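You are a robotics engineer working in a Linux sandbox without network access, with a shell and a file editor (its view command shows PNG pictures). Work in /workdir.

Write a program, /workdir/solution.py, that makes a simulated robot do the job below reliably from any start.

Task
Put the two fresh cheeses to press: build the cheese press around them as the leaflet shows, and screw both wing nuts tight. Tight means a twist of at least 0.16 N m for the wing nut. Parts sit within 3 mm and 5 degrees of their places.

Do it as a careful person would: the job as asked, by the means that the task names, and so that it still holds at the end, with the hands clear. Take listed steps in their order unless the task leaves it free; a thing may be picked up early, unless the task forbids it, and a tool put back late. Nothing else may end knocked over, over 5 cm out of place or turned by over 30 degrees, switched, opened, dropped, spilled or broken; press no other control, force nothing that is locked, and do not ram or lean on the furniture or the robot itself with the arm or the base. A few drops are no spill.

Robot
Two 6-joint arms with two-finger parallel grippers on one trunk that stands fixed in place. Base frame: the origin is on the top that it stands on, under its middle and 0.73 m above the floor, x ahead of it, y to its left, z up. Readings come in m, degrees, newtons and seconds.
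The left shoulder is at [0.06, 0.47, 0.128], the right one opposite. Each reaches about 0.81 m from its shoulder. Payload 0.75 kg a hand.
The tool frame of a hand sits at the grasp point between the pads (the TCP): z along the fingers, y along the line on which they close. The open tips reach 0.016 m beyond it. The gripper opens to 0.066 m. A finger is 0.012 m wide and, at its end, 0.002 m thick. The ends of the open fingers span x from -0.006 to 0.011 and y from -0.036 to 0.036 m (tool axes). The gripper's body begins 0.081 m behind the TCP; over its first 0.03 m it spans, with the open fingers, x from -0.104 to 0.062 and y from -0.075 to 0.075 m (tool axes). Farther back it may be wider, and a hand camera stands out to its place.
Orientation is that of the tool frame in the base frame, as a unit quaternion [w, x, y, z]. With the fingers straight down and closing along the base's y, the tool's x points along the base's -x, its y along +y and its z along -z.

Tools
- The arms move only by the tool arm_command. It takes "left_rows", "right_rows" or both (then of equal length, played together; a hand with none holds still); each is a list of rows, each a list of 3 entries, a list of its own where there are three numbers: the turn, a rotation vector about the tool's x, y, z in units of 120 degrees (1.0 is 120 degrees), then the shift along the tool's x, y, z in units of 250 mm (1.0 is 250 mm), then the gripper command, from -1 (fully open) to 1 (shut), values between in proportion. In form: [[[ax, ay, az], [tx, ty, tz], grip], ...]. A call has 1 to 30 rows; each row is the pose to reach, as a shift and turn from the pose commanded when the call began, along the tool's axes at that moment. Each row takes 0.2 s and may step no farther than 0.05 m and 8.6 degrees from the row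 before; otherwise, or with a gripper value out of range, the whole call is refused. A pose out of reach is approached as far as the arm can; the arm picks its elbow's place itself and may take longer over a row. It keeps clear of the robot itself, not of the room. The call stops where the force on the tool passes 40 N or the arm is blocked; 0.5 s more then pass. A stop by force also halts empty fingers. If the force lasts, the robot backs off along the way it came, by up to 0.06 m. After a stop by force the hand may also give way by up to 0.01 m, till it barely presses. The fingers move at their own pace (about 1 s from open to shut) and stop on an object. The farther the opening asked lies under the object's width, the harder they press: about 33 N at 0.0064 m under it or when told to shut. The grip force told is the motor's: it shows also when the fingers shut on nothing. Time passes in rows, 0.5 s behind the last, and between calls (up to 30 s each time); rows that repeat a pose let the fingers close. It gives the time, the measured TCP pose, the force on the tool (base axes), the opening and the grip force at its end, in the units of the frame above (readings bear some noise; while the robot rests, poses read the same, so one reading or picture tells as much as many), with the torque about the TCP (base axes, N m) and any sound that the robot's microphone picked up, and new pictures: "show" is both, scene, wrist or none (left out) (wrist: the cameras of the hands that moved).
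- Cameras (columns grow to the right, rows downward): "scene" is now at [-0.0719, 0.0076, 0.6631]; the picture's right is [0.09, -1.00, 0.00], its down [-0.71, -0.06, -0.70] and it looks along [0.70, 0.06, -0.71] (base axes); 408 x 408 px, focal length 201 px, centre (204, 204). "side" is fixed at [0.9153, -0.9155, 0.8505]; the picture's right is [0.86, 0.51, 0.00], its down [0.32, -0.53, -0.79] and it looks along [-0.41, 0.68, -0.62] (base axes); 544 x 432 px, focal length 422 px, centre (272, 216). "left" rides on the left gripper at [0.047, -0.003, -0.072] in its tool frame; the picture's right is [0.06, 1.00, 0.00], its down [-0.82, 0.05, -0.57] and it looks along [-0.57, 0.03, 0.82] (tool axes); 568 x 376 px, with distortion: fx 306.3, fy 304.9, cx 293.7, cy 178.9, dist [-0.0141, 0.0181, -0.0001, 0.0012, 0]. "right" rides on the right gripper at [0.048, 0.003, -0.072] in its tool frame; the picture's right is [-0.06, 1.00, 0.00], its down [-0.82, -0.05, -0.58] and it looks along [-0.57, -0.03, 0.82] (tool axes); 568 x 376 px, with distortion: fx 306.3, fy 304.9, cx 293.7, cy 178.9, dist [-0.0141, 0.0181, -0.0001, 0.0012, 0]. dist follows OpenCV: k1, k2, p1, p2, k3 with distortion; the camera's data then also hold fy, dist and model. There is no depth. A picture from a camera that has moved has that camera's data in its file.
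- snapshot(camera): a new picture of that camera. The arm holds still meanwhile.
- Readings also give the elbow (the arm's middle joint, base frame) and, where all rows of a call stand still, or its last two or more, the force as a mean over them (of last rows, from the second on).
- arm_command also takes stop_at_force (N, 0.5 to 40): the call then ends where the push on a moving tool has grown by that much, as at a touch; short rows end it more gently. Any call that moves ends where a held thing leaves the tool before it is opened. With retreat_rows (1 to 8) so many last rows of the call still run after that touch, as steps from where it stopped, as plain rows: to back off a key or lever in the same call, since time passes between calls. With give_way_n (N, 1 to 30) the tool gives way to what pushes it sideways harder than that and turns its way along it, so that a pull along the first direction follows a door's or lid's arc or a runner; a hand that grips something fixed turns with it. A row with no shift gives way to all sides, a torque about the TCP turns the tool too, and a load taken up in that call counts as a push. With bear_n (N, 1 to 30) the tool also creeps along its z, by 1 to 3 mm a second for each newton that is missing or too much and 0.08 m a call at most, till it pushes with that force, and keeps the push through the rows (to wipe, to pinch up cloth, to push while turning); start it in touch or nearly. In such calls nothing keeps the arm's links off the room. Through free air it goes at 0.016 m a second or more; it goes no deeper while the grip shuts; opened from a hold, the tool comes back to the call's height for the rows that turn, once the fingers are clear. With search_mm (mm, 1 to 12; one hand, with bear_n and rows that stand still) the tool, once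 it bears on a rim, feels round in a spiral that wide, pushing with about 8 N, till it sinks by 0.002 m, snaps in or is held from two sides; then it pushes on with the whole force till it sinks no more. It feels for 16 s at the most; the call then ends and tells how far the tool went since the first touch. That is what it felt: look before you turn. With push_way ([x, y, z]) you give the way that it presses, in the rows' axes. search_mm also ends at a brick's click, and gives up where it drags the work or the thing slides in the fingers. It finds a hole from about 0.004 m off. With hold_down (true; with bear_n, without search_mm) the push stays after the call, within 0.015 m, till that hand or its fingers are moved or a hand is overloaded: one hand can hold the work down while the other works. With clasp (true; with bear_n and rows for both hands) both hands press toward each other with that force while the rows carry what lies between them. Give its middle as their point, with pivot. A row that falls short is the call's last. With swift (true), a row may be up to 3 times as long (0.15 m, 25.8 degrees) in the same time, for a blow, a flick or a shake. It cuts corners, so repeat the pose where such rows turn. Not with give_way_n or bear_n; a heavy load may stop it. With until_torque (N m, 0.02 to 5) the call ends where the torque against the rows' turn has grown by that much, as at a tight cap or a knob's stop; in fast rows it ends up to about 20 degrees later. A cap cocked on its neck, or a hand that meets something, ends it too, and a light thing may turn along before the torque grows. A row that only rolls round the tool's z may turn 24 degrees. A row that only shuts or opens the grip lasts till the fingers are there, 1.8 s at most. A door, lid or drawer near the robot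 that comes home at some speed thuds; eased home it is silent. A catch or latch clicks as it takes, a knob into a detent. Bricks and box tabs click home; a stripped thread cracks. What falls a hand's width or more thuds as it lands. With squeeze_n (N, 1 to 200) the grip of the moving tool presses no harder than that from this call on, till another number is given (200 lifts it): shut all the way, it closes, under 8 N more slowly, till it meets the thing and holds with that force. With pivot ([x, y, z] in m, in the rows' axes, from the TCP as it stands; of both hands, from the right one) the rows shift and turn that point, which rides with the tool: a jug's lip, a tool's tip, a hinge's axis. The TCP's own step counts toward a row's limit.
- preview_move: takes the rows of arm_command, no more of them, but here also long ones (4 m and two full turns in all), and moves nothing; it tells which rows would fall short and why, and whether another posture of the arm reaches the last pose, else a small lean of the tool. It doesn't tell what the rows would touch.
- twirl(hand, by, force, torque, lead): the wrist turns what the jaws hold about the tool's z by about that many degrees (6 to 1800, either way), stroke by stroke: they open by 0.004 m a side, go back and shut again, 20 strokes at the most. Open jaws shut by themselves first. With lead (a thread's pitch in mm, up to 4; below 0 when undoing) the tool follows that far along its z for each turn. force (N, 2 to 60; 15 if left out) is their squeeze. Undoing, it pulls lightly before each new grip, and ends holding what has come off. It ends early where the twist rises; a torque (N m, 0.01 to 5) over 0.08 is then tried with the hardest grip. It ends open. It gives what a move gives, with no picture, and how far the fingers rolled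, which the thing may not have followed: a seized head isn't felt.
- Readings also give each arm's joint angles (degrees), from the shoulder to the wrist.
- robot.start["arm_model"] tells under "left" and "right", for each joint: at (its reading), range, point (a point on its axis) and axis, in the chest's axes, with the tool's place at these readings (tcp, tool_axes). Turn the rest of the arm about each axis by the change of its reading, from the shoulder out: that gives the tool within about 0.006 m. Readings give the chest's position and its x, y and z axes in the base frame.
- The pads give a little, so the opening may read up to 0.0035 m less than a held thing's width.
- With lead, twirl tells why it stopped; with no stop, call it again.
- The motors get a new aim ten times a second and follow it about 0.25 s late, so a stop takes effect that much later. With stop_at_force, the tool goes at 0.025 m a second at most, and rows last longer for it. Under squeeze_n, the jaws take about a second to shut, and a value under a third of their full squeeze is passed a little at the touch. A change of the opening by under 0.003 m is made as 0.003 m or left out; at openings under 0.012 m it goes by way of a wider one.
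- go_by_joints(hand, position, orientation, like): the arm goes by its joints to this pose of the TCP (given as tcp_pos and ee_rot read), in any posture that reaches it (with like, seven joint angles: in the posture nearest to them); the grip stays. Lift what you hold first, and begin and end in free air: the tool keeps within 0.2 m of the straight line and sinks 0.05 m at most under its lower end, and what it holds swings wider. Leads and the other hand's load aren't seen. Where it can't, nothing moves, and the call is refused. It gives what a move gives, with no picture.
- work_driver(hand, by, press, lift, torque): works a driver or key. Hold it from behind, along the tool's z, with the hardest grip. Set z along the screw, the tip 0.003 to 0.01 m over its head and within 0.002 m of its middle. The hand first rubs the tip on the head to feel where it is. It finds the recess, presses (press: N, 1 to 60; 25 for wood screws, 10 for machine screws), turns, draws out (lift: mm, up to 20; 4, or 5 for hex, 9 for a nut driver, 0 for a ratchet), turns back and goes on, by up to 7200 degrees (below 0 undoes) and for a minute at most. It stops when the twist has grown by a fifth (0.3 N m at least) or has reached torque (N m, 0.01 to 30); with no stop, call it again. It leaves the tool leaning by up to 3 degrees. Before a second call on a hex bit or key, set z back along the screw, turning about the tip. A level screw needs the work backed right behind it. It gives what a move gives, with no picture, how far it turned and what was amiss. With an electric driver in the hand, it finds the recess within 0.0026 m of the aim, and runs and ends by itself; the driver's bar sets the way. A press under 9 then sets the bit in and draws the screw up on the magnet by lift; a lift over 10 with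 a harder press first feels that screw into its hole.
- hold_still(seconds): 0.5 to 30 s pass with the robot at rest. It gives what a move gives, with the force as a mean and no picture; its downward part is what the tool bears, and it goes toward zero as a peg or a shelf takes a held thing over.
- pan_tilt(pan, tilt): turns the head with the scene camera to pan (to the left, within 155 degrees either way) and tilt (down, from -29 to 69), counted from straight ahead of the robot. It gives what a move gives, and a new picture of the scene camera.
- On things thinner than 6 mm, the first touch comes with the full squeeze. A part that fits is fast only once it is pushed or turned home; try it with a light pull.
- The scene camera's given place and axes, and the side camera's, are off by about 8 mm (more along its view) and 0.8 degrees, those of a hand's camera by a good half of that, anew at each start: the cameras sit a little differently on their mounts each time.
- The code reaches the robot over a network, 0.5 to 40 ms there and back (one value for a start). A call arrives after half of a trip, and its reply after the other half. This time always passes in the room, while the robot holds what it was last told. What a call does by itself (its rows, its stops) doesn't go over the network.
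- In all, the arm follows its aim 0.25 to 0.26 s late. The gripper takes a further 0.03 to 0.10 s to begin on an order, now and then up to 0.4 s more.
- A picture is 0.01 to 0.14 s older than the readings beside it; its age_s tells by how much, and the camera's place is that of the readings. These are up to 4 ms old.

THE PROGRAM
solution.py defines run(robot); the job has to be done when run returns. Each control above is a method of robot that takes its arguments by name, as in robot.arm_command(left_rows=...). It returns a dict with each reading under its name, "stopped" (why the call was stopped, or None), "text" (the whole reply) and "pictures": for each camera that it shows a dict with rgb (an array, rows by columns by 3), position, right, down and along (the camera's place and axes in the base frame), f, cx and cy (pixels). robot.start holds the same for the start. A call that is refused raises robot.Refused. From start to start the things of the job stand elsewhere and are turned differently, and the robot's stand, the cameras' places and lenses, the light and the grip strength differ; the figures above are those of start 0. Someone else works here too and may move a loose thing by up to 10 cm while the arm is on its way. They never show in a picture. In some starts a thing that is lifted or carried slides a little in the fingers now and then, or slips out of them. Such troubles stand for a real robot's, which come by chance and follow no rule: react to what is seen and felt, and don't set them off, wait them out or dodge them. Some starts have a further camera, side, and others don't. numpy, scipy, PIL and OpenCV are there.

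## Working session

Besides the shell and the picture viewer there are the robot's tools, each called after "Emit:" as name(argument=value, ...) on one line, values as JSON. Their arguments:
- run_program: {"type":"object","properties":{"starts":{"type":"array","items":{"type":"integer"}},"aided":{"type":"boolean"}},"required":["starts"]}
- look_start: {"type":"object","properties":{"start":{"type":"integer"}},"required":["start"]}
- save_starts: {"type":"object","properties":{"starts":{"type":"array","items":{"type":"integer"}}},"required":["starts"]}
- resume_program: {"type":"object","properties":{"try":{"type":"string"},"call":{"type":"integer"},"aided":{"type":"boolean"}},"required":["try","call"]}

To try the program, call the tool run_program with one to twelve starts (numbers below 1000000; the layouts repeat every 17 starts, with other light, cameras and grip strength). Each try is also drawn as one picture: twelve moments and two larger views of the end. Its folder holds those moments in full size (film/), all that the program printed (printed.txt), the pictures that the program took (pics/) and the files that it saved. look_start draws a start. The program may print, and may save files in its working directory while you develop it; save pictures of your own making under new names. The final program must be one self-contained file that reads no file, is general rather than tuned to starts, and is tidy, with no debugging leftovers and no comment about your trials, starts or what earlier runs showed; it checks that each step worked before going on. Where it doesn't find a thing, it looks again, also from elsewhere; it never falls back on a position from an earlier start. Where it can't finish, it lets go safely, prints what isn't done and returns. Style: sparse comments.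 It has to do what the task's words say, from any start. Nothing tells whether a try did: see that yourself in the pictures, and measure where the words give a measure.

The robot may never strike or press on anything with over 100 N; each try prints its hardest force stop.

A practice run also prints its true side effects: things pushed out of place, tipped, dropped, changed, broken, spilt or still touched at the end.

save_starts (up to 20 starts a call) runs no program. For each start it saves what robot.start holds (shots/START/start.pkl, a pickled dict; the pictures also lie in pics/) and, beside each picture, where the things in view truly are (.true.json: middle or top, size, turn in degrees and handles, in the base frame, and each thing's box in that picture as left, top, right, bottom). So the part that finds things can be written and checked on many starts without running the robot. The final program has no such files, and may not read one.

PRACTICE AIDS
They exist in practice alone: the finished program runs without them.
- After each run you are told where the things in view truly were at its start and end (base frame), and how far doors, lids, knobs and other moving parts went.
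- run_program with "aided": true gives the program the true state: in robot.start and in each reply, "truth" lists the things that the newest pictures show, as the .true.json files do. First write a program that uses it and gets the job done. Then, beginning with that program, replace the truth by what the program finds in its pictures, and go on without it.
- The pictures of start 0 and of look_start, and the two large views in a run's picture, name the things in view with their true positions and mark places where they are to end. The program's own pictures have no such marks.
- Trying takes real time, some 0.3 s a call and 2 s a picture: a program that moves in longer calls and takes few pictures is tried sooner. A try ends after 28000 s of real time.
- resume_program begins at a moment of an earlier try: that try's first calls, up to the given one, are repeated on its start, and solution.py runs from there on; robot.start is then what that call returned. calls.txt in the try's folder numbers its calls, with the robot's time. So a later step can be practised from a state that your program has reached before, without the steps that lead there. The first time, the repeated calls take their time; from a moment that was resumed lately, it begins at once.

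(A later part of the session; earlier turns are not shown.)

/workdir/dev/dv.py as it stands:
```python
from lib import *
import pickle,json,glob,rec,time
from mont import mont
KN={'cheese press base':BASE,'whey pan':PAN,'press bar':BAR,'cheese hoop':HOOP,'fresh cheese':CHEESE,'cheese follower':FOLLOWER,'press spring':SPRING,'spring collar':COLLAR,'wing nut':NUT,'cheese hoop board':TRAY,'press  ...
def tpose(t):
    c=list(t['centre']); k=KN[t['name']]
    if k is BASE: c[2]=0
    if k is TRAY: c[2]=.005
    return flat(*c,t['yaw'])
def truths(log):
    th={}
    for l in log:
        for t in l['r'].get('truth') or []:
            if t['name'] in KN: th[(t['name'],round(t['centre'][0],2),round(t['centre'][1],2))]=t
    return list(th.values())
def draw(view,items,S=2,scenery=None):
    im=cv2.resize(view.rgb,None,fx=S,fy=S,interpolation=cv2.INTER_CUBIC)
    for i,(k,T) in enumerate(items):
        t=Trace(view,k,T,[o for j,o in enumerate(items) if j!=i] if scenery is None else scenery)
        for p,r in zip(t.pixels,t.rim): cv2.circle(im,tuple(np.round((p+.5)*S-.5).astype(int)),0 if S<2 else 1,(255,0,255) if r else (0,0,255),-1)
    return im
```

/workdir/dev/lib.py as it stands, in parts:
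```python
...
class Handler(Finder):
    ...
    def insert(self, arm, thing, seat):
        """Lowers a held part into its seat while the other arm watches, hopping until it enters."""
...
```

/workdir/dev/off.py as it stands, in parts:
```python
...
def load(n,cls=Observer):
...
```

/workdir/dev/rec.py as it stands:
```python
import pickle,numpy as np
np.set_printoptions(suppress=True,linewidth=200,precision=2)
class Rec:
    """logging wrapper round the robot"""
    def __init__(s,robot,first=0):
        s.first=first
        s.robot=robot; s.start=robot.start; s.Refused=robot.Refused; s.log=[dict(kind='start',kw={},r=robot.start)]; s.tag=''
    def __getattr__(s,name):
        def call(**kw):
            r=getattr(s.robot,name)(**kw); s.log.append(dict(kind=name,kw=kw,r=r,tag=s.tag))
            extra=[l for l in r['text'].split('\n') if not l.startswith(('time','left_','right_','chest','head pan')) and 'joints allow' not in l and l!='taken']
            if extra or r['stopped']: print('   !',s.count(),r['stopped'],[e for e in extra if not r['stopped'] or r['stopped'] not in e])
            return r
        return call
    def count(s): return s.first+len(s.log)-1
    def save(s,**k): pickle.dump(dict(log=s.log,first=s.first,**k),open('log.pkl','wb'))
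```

Emit:
resume_program(try="034_start106", call=418, aided=true)

```text
start 106: the program ran to its end; ended at 1304 s after 138 calls; force stops 0; side effects: cp nut is still touched; picture: runs/035_start106/film.png
truly, at the start (base frame, m): cheese press base middle [0.431, -0.056, 0.08], turned 114.0 degrees; whey pan middle [0.451, -0.408, 0.019], turned -173.0 degrees; press bar middle [0.49, -0.277, 0.019], turned -173.0 degrees; cheese hoop middle [0.641, 0.12, 0.032], turned -159.0 degrees; fresh cheese middle [0.548, 0.187, 0.025], turned -144.0 degrees; cheese follower middle [0.427, 0.2, 0.028], turned 90.0 degrees; press spring middle [0.63, -0.431, 0.025], turned 97.0 degrees; spring collar middle [0.624, -0.381, 0.015], turned 97.0 degrees; cheese hoop middle [0.681, 0.357, 0.03], turned 114.0 degrees; fresh cheese middle [0.533, 0.365, 0.025], turned -134.0 degrees; cheese follower middle [0.474, 0.276, 0.028], turned 154.0 degrees; press spring middle [0.53, -0.496, 0.009], turned 10.0 degrees; spring collar middle [0.572, -0.388, 0.015], turned 97.0 degrees; wing nut middle [0.592, -0.482, 0.008], turned 58.0 degrees; wing nut middle [0.566, -0.336, 0.021], turned 97.0 degrees; leaflet middle [0.183, 0.002, 0.133], turned 97.0 degrees
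truly, at the end (base frame, m): cheese press base middle [0.389, -0.026, 0.08], turned 88.0 degrees; whey pan middle [0.39, -0.026, 0.027], turned -92.0 degrees; press bar middle [0.389, -0.025, 0.101], turned -92.0 degrees; cheese hoop middle [0.388, -0.067, 0.046], turned 169.0 degrees; cheese follower middle [0.388, -0.067, 0.074], turned 115.0 degrees; press spring middle [0.393, 0.076, 0.125], turned 139.0 degrees; spring collar middle [0.385, -0.128, 0.145], turned 65.0 degrees; cheese hoop middle [0.391, 0.013, 0.046], turned 144.0 degrees; cheese follower middle [0.391, 0.013, 0.074], turned -147.0 degrees; press spring middle [0.386, -0.128, 0.125], turned 162.0 degrees; spring collar middle [0.393, 0.076, 0.145], turned 110.0 degrees; wing nut middle [0.385, -0.128, 0.162], turned 178.0 degrees; wing nut middle [0.393, 0.076, 0.162], turned -56.0 degrees; leaflet middle [0.183, 0.002, 0.133], turned 97.0 degrees; press bar board middle [0.5, -0.356, 0.009], turned 97.0 degrees; cheese hoop board middle [0.525, 0.25, 0.005], turned 90.0 degrees
01, 0.074] [-0.8  0.5  0.5] 14s
   approach 0.75 [-0.   0.1  0.  -0.  -0.   0. ]
   approach 0.74 [-0.1  0.1  0.   0.   0.   0. ]
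r 0 w 39.6 did 148 lag 0.36 mz -0.030 0.070 -0.040 m 0.71 [-0.4 -0.3 -0.  -1.6] z 168.0 [0.169, 0.145, 0.101, 0.074] [-1.4 -1.  -2.8] 13s
r 1 w 39.6 did 178 lag 0.42 mz -0.040 0.080 -0.020 m 0.73 [ 0.1 -0.1  0.1 -0.3] z 167.5 [0.168, 0.145, 0.101, 0.074] [-0.8 -0.4 -1.4] 12s
r 2 w 39.6 did 179 lag 0.49 mz -0.050 0.100 -0.010 m 0.74 [-0.2 -0.  -0.1  0.1] z 166.8 [0.167, 0.145, 0.101, 0.074] [-0.6 -0.5 -1.4] 13s
r 3 w 39.6 did 180 lag 0.58 mz 0.010 0.040 0.000 m 0.71 [-0.1 -0.2  0.1 -0.2] z 166.3 [0.167, 0.145, 0.101, 0.074] [-0.7  0.6 -0.4] 13s
r 4 w 39.6 did 180 lag 0.31 mz 0.010 0.040 0.000 m 0.72 [ 0.1 -0.1  0.   0.3] z 165.7 [0.166, 0.145, 0.101, 0.074] [-0.5 -0.6 -1.1] 12s
r 5 w 39.6 did 181 lag 0.53 mz -0.010 0.020 0.030 m 0.71 [-0.4 -0.   0.1  0. ] z 165.1 [0.165, 0.145, 0.101, 0.074] [-0.2  0.3 -0.8] 13s
r 6 w 39.6 did 179 lag 0.57 mz 0.000 0.050 0.030 m 0.71 [-0.  -0.1  0.2 -0. ] z 164.7 [0.165, 0.145, 0.101, 0.074] [-0.4 -0.4 -1.2] 13s
r 7 w 39.6 did 181 lag 0.31 mz -0.020 0.050 0.000 m 0.71 [-0.1 -0.1 -0.  -0.2] z 164.1 [0.164, 0.145, 0.101, 0.074] [-0.2 -0.5 -1.2] 13s
r 8 w 39.6 did 179 lag 0.45 mz 0.000 0.090 0.020 m 0.67 [0.1 0.  0.  0.2] z 163.5 [0.164, 0.145, 0.101, 0.074] [-0.2 -0.3 -1.3] 12s
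r 9 w 39.6 did 181 lag 0.70 mz 0.020 0.060 -0.010 m 0.67 [-0.   0.1 -0.1  0. ] z 162.7 [0.163, 0.145, 0.101, 0.074] [-0.2 -0.2 -0.3] 13s
r 10 w 39.6 did 180 lag 0.17 mz -0.010 0.070 0.010 m 0.70 [-0.4 -0.1  0.1  0.2] z 162.2 [0.162, 0.145, 0.101, 0.074] [-0.4 -0.4 -1.1] 13s
r 11 w 39.6 did 179 lag 0.30 mz -0.040 0.050 0.020 m 0.72 [-0.1 -0.1  0.1  0.3] z 161.7 [0.162, 0.145, 0.101, 0.074] [-1.  -0.6 -1.8] 13s
   ! 556 stopped in row 7 (right hand): the held thing left the tool; the commanded pose is now the measured one []
TROUBLE stopped in row 7 (right hand): the held thing left the tool; the commanded pose is now the measured one
/dev/aid.py", line 47, in guarded
    try: job()
         ~~~^^
  File "solution.py", line 34, in job
    for s in o.seats[-2:]: wring(o,s,16,.2)
                           ~~~~~^^^^^^^^^^^
  File "solution.py", line 18, in wring
    r=o.send({arm:[a+ROLL*amount*min(i/n,1) for i in range(1,n+4)]})
  File "/workdir/dev/lib.py", line 901, in send
    raise Trouble(reply["stopped"])
lib.Trouble: stopped in row 7 (right hand): the held thing left the tool; the commanded pose is now the measured one
```

```bash
cd /workdir/dev; head -24 ../runs/035_start106/printed.txt; python - <<'E'
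import pickle,numpy as np
L=pickle.load(open('/workdir/runs/035_start106/log.pkl','rb'))['log']
for l in L[-6:]:
    r=l['r']; print(l['kind'],{k:(len(v) if isinstance(v,list) else v) for k,v in l['kw'].items()},r['time'],r['right_grip_width'],r['right_finger_force'],r['right_moment'],r['right_force'],r['right_joint angles'][-1],r['stopped'])
E
```

```text
   approach 0.70 [0.  0.  0.  0.1 0.  0. ]
   approach 0.71 [ 0.1  0.   0.   0.1  0.  -0. ]
l 0 w 39.6 did 220 lag 0.53 mz 0.020 0.050 0.010 m 0.74 [-0.1  0.2  0.7  0.1] z 168.7 [0.169, 0.145, 0.101, 0.074] [ 0.1  0.5 -1.7] 17s
l 1 w 39.6 did 179 lag 0.75 mz -0.030 0.050 0.020 m 0.73 [0.1 0.1 0.3 0.1] z 168.4 [0.168, 0.145, 0.101, 0.074] [-0.   0.4 -3.4] 16s
l 2 w 39.6 did 181 lag 0.59 mz 0.000 0.090 0.050 m 0.73 [ 0.1  0.   0.2 -0.1] z 168.0 [0.168, 0.145, 0.101, 0.074] [ 0.2 -0.1 -0.2] 16s
l 3 w 39.6 did 179 lag 0.47 mz 0.000 0.080 0.040 m 0.74 [ 0.2 -0.  -0.1  0.1] z 167.3 [0.167, 0.145, 0.101, 0.074] [ 0.4  0.4 -1.4] 15s
l 4 w 39.6 did 181 lag 0.55 mz 0.010 0.090 0.030 m 0.74 [-0.   0.2  0.   0. ] z 166.6 [0.167, 0.145, 0.101, 0.074] [ 0.3  1.  -1.2] 16s
l 5 w 39.6 did 179 lag 0.42 mz -0.020 0.030 0.040 m 0.71 [ 0.3 -0.1  0.4  0. ] z 166.4 [0.166, 0.145, 0.101, 0.074] [ 0.1 -0.4 -2.2] 15s
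l 6 w 39.6 did 181 lag 0.28 mz -0.060 0.080 0.040 m 0.73 [-0.1  0.1 -0.   0.1] z 165.7 [0.165, 0.145, 0.101, 0.074] [-0.8  0.3 -2.8] 16s
l 7 w 39.6 did 180 lag 0.21 mz -0.040 0.080 0.020 m 0.73 [-0.5  0.1 -0.1  0.3] z 165.0 [0.165, 0.145, 0.101, 0.074] [-0.8  1.1 -1.2] 15s
l 8 w 39.6 did 180 lag 0.38 mz -0.030 0.070 0.050 m 0.73 [0.4 0.1 0.5 0. ] z 164.8 [0.164, 0.145, 0.101, 0.074] [-0.4  1.1 -2.8] 15s
l 9 w 39.6 did 180 lag 0.53 mz 0.000 0.070 0.040 m 0.74 [ 0.1  0.  -0.1  0.3] z 164.2 [0.163, 0.145, 0.101, 0.074] [-1.3  0.3 -0.5] 14s
l 10 w 39.6 did 181 lag 0.73 mz 0.000 0.080 0.060 m 0.76 [ 0.7  0.  -0.4 -0.1] z 163.2 [0.163, 0.145, 0.101, 0.074] [-0.1 -0.1 -1.1] 13s
l 11 w 39.6 did 179 lag 0.48 mz -0.040 0.080 0.030 m 0.75 [-0.  -0.  -0.1 -0. ] z 162.4 [0.162, 0.145, 0.101, 0.074] [-0.3  0.4 -0.6] 14s
l 12 w 39.6 did 180 lag 1.17 mz 0.020 0.330 0.030 m 0.76 [ 0.1  0.  -0.1  0.2] z 161.7 [0.162, 0.145, 0.101, 0.074] [-0.8  0.5  0.5] 14s
   approach 0.75 [-0.   0.1  0.  -0.  -0.   0. ]
   approach 0.74 [-0.1  0.1  0.   0.   0.   0. ]
r 0 w 39.6 did 148 lag 0.36 mz -0.030 0.070 -0.040 m 0.71 [-0.4 -0.3 -0.  -1.6] z 168.0 [0.169, 0.145, 0.101, 0.074] [-1.4 -1.  -2.8] 13s
r 1 w 39.6 did 178 lag 0.42 mz -0.040 0.080 -0.020 m 0.73 [ 0.1 -0.1  0.1 -0.3] z 167.5 [0.168, 0.145, 0.101, 0.074] [-0.8 -0.4 -1.4] 12s
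r 2 w 39.6 did 179 lag 0.49 mz -0.050 0.100 -0.010 m 0.74 [-0.2 -0.  -0.1  0.1] z 166.8 [0.167, 0.145, 0.101, 0.074] [-0.6 -0.5 -1.4] 13s
r 3 w 39.6 did 180 lag 0.58 mz 0.010 0.040 0.000 m 0.71 [-0.1 -0.2  0.1 -0.2] z 166.3 [0.167, 0.145, 0.101, 0.074] [-0.7  0.6 -0.4] 13s
r 4 w 39.6 did 180 lag 0.31 mz 0.010 0.040 0.000 m 0.72 [ 0.1 -0.1  0.   0.3] z 165.7 [0.166, 0.145, 0.101, 0.074] [-0.5 -0.6 -1.1] 12s
r 5 w 39.6 did 181 lag 0.53 mz -0.010 0.020 0.030 m 0.71 [-0.4 -0.   0.1  0. ] z 165.1 [0.165, 0.145, 0.101, 0.074] [-0.2  0.3 -0.8] 13s
r 6 w 39.6 did 179 lag 0.57 mz 0.000 0.050 0.030 m 0.71 [-0.  -0.1  0.2 -0. ] z 164.7 [0.165, 0.145, 0.101, 0.074] [-0.4 -0.4 -1.2] 13s
arm_command {'show': 'none', 'right_rows': 3, 'squeeze_n': 200} 1294.5 0.0538 0.1 [0.0, -0.06, 0.02] [-0.2, -0.3, -1.0] 89.9 None
arm_command {'show': 'wrist', 'right_rows': 10} 1297.0 0.0538 0.0 [0.0, 0.07, 0.0] [2.1, 0.7, 0.6] -89.5 None
arm_command {'show': 'none', 'right_rows': 5} 1299.0 0.0538 0.1 [0.0, 0.02, 0.02] [0.9, 1.5, 0.9] -91.7 None
arm_command {'show': 'none', 'right_rows': 5} 1300.6 0.0538 0.1 [-0.04, -0.01, 0.02] [-0.1, -0.2, 0.2] -91.7 None
arm_command {'show': 'none', 'right_rows': 3, 'squeeze_n': 200} 1302.1 0.0396 33.4 [0.0, 0.0, 0.03] [-0.8, -0.8, 0.3] -91.7 None
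arm_command {'show': 'none', 'right_rows': 12} 1303.8 0.0142 32.7 [-0.04, 0.07, 0.18] [1.1, -0.9, 0.2] 28.0 stopped in row 7 (right hand): the held thing left the tool; the commanded pose is now the measured one
```

View /workdir/runs/035_start106/film.png

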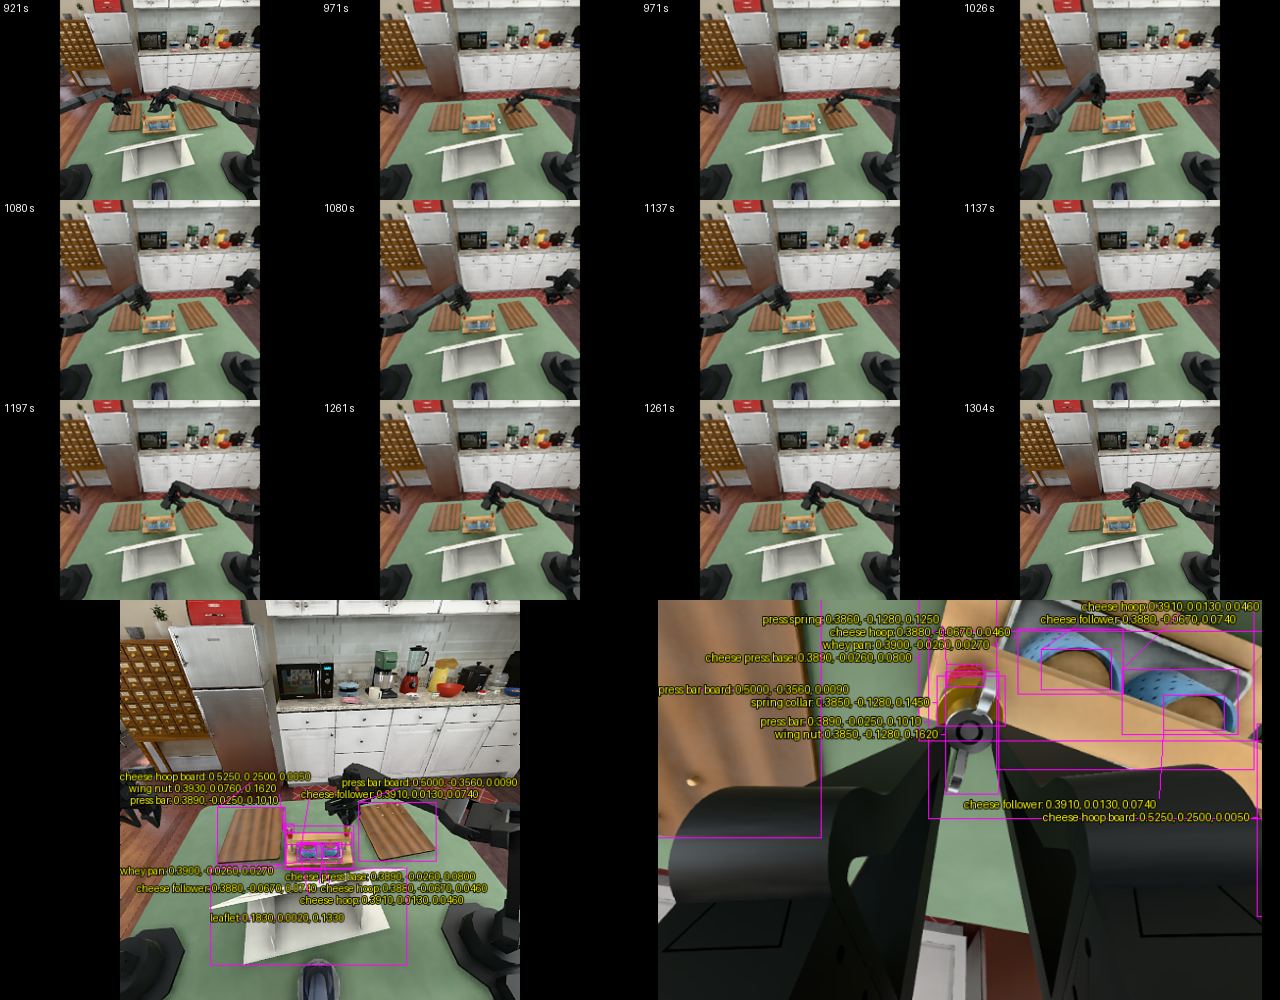

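```bash
cd /workdir/dev; tail -5 ../runs/035_start106/calls.txt | cut -c1-150; cat > ../solution.py <<'E'
import sys; sys.path.insert(0,'/workdir/dev')
from aid import *
def run(robot):
    R=Rec(robot); q0=robot.start['right_joint angles'][-1]; tot=0
    for k in range(40):
        r=R.arm_command(right_rows=[[[0,0,3/120],[0,0,0],1]]*3,show='wrist' if k%3==2 else 'none'); tot+=3
        tr={t['name']+str(int(t['centre'][1]>0)):t['yaw'] for t in r.get('truth') or []}
        print(tot,'%.1f'%(r['right_joint angles'][-1]-q0),r['right_moment'][2],r['right_grip_width'],r['right_force'],tr.get('wing nut0'),tr.get('cheese press base0'))
        if r['stopped']: break
    R.save()
E
```

```text
552 1297.0 s arm_command
553 1299.0 s arm_command
554 1300.6 s arm_command
555 1302.1 s arm_command
556 1303.8 s arm_command
```

Emit:
resume_program(try="035_start106", call=555, aided=true)

```text
start 106: the program ran to its end; ended at 1331 s after 25 calls; force stops 0; side effects: cp nut is still touched; picture: runs/036_start106/film.png
truly, at the start (base frame, m): cheese press base middle [0.431, -0.056, 0.08], turned 114.0 degrees; whey pan middle [0.451, -0.408, 0.019], turned -173.0 degrees; press bar middle [0.49, -0.277, 0.019], turned -173.0 degrees; cheese hoop middle [0.641, 0.12, 0.032], turned -159.0 degrees; fresh cheese middle [0.548, 0.187, 0.025], turned -144.0 degrees; cheese follower middle [0.427, 0.2, 0.028], turned 90.0 degrees; press spring middle [0.63, -0.431, 0.025], turned 97.0 degrees; spring collar middle [0.624, -0.381, 0.015], turned 97.0 degrees; cheese hoop middle [0.681, 0.357, 0.03], turned 114.0 degrees; fresh cheese middle [0.533, 0.365, 0.025], turned -134.0 degrees; cheese follower middle [0.474, 0.276, 0.028], turned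 154.0 degrees; press spring middle [0.53, -0.496, 0.009], turned 10.0 degrees; spring collar middle [0.572, -0.388, 0.015], turned 97.0 degrees; wing nut middle [0.592, -0.482, 0.008], turned 58.0 degrees; wing nut middle [0.566, -0.336, 0.021], turned 97.0 degrees; leaflet middle [0.183, 0.002, 0.133], turned 97.0 degrees
truly, at the end (base frame, m): cheese press base middle [0.389, -0.024, 0.081], turned 88.0 degrees; whey pan middle [0.39, -0.025, 0.028], turned -92.0 degrees; press bar middle [0.388, -0.024, 0.101], turned -92.0 degrees; cheese hoop middle [0.388, -0.065, 0.047], turned 170.0 degrees; cheese follower middle [0.388, -0.066, 0.075], turned 116.0 degrees; press spring middle [0.391, 0.077, 0.125], turned 140.0 degrees; spring collar middle [0.385, -0.126, 0.145], turned 65.0 degrees; cheese hoop middle [0.391, 0.015, 0.047], turned 145.0 degrees; cheese follower middle [0.391, 0.014, 0.075], turned -147.0 degrees; press spring middle [0.385, -0.127, 0.125], turned 163.0 degrees; spring collar middle [0.391, 0.078, 0.145], turned 110.0 degrees; wing nut middle [0.384, -0.126, 0.162], turned -170.0 degrees; wing nut middle [0.392, 0.078, 0.162], turned -56.0 degrees; leaflet middle [0.183, 0.002, 0.133], turned 97.0 degrees; press bar board middle [0.5, -0.356, 0.009], turned 97.0 degrees; cheese hoop board middle [0.525, 0.25, 0.005], turned 90.0 degrees
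3 2.9 0.05 0.0396 [-0.8, -0.6, 0.9] -134.0 89.0
6 5.7 0.04 0.0396 [0.4, -1.1, 0.6] -137.0 89.0
9 8.5 0.11 0.0396 [-0.3, -0.9, -0.3] -140.0 89.0
12 11.7 0.07 0.0396 [-0.4, -0.5, 0.0] -143.0 89.0
15 14.8 0.04 0.0396 [-0.8, -0.6, 1.4] -146.0 89.0
18 17.5 0.04 0.0396 [-0.3, -0.4, -0.2] -149.0 89.0
21 20.6 0.02 0.0396 [-1.2, -1.6, -0.5] -152.0 89.0
24 23.7 0.09 0.0396 [-0.8, -2.6, -0.6] -155.0 89.0
27 26.8 0.1 0.0396 [-1.4, -2.6, 0.2] -158.0 89.0
30 29.5 0.15 0.0396 [-0.8, -1.1, 0.0] -161.0 89.0
33 32.5 0.16 0.0396 [-2.4, -3.4, 1.0] -164.0 89.0
36 35.3 0.22 0.0396 [-1.9, -3.9, -0.1] -166.0 89.0
39 38.4 0.27 0.0396 [-1.1, -1.4, -0.2] -170.0 89.0
42 41.4 0.27 0.0396 [-1.4, -1.4, 1.0] -172.0 89.0
45 44.2 0.32 0.0396 [-1.1, -0.8, -0.9] -175.0 89.0
48 47.3 0.31 0.0396 [0.0, -1.1, 0.0] -178.0 89.0
51 50.0 0.3 0.0396 [-0.3, -1.3, 1.4] 179.0 89.0
54 53.0 0.41 0.0396 [-1.7, -1.5, 0.1] 178.0 89.0
57 56.1 0.41 0.0396 [0.0, -0.3, -0.4] 178.0 89.0
60 59.4 0.26 0.0396 [0.4, -0.4, -0.2] 178.0 89.0
63 62.5 0.22 0.0393 [-0.9, -1.1, 0.4] 178.0 89.0
66 65.8 0.1 0.0386 [-0.3, -0.7, -0.1] 179.0 89.0
69 68.5 0.09 0.0386 [0.7, 2.3, -0.5] 179.0 89.0
72 71.8 0.02 0.038 [2.0, 2.4, 0.3] 179.0 89.0
   ! 25 stopped in row 3 (right hand): the held thing left the tool; the commanded pose is now the measured one []
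75 75.4 -0.08 0.0241 [1.6, 0.0, 0.1] -170.0 88.0
```

```bash
cd /workdir/dev; cat ../runs/016_start118/solution.py; cat t42.py | head -30; cat ../runs/033_start107/printed.txt | head; python - <<'E'
import pickle,glob
for f in sorted(glob.glob('/workdir/runs/0*/log.pkl'))[:0]: print(f)
E
grep -n "def " src/h_look.py src/j_press.py
```

```text
import sys; sys.path.insert(0,'/workdir/dev')
from aid import *
def run(robot):
    R=Rec(robot); o=Observer(R)
    try:
        o.add(UNSEEN,flat(.335,0),doubt(0,0,0,0))
        for a in o.arms: o.jump(a,a.q-[0,8,0,0,0,0])
        for a in o.arms: o.park(a)
        for a in o.arms: o.survey(a)
    finally:
        R.save()
from off import *
import sys,lib,io,contextlib
from multiprocessing import Pool
def score(o,TT,n=None):
    up=[]; out=[]
    for t in TT:
        if t['name'] in KN:
            k=KN[t['name']]; c=o.all_of(k); p=tpose(t)[:3,3]
            th=min(c,key=lambda x:norm(x.pose()[:3,3]-p)) if c else None
            up.append((t,th,(th.pose()[:3,3]-p)/MM if th else np.full(3,999)))
    P=np.array([tpose(t)[:3,3] for t,th,e in up]); E=np.array([e for t,th,e in up]); ok=np.linalg.norm(E-np.median(E,0),axis=1)<12
    A=np.c_[np.ones(len(P)),P[:,:2]-P[:,:2].mean(0)]; res=E-A@np.linalg.lstsq(A[ok],E[ok],rcond=None)[0]
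    for (t,th,e),r in zip(up,res):
        if th is None: out.append(f'MISSING {t["name"]}'); continue
        tilt=angle(th.pose()[:3,2],Z); dt=min(abs(tilt-t['tilt']),abs(180-tilt-t['tilt']) if th.kind.flips else 99)
        if norm(r)>2.2 or dt>5: out.append(f'{th.kind.name} {r.round(1)} tilt {tilt:.0f}/{t["tilt"]:.0f}')
    return f'off {np.median(E,0).round(1)} rms {res[ok].std(0).round(1)} '+'; '.join(out)
def one(n):
    o,views,TT=load(n,Builder); t0=time.time(); f=io.StringIO()
    with contextlib.redirect_stdout(f): o.recognise(views)
    open(f'rec{n}.txt','w').write(f.getvalue()); D=pickle.load(open(f'cal/{n}.pkl','rb'))
    L=step_to(pose(*D['leaflet']),o.all_of(LEAFLET)[0].pose()); pg=o.all_of(PEGS)[0].pose()
    pickle.dump(dict(errors=[a.errors for a in o.arms],things=[(t.kind.name,t.pose()) for t in o.things if t.kind not in(LEAFLET,PEGS)],leaflet=D['leaflet']),open(f'cal/n{n}.pkl','wb'))
    return f'{n} {time.time()-t0:.0f}s '+score(o,TT)+f' | leaflet {L[[0,1,5]].round()} pegs {"ok" if pg[1,3]<0 and pg[1,0]>0 else "WRONG"}'
if __name__=='__main__':
    with Pool(2) as p:
        for r in p.imap(one,[int(a) for a in sys.argv[1:]] or range(102,119)): print(r,flush=True)
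src/h_look.py:11:def strain(q):
src/h_look.py:20:    def __init__(self, controls):
src/h_look.py:26:    def add(self, kind, T, cov):
src/h_look.py:31:    def put(self, thing, parent, T, cov):
src/h_look.py:36:    def all_of(self, kind):
src/h_look.py:39:    def scenery(self, but=None):
src/h_look.py:42:    def travel(self, arm, goal, **options):
src/h_look.py:46:    def park(self, arm):
src/h_look.py:50:    def view(self, arm, reply=None):
src/h_look.py:54:    def study(self, view, slack=0.12, skip=None):
src/h_look.py:63:    def track(self, views, thing, wide):
src/h_look.py:77:    def vantage(self, arm, points, but=None, unlike=(), coming=()):
src/h_look.py:101:    def behold(self, arm, points, **options):
src/h_look.py:106:    def survey(self, arm):
src/j_press.py:9:    def __init__(self, kind, parent=None, x=0, z=0, entry=0, drop=0, play=0):
src/j_press.py:13:    def frame(self):
src/j_press.py:17:    def pose(self):
src/j_press.py:20:    def misfit(self, T):
src/j_press.py:29:    def goals(self):
src/j_press.py:34:def leaflet():
src/j_press.py:51:    def __init__(self, controls):
src/j_press.py:55:    def base_places(self, base):
src/j_press.py:70:    def hindrance(self, base, T):
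src/j_press.py:82:    def carriage(self, base, goal):
src/j_press.py:93:    def rod_hold(self, arm, base, way):
src/j_press.py:107:    def carry(self, base, goal):
src/j_press.py:125:    def advance(self, seat):
src/j_press.py:135:    def persist(self, step, done, what):
src/j_press.py:150:    def fill(self, seat):
src/j_press.py:153:    def build(self):
```

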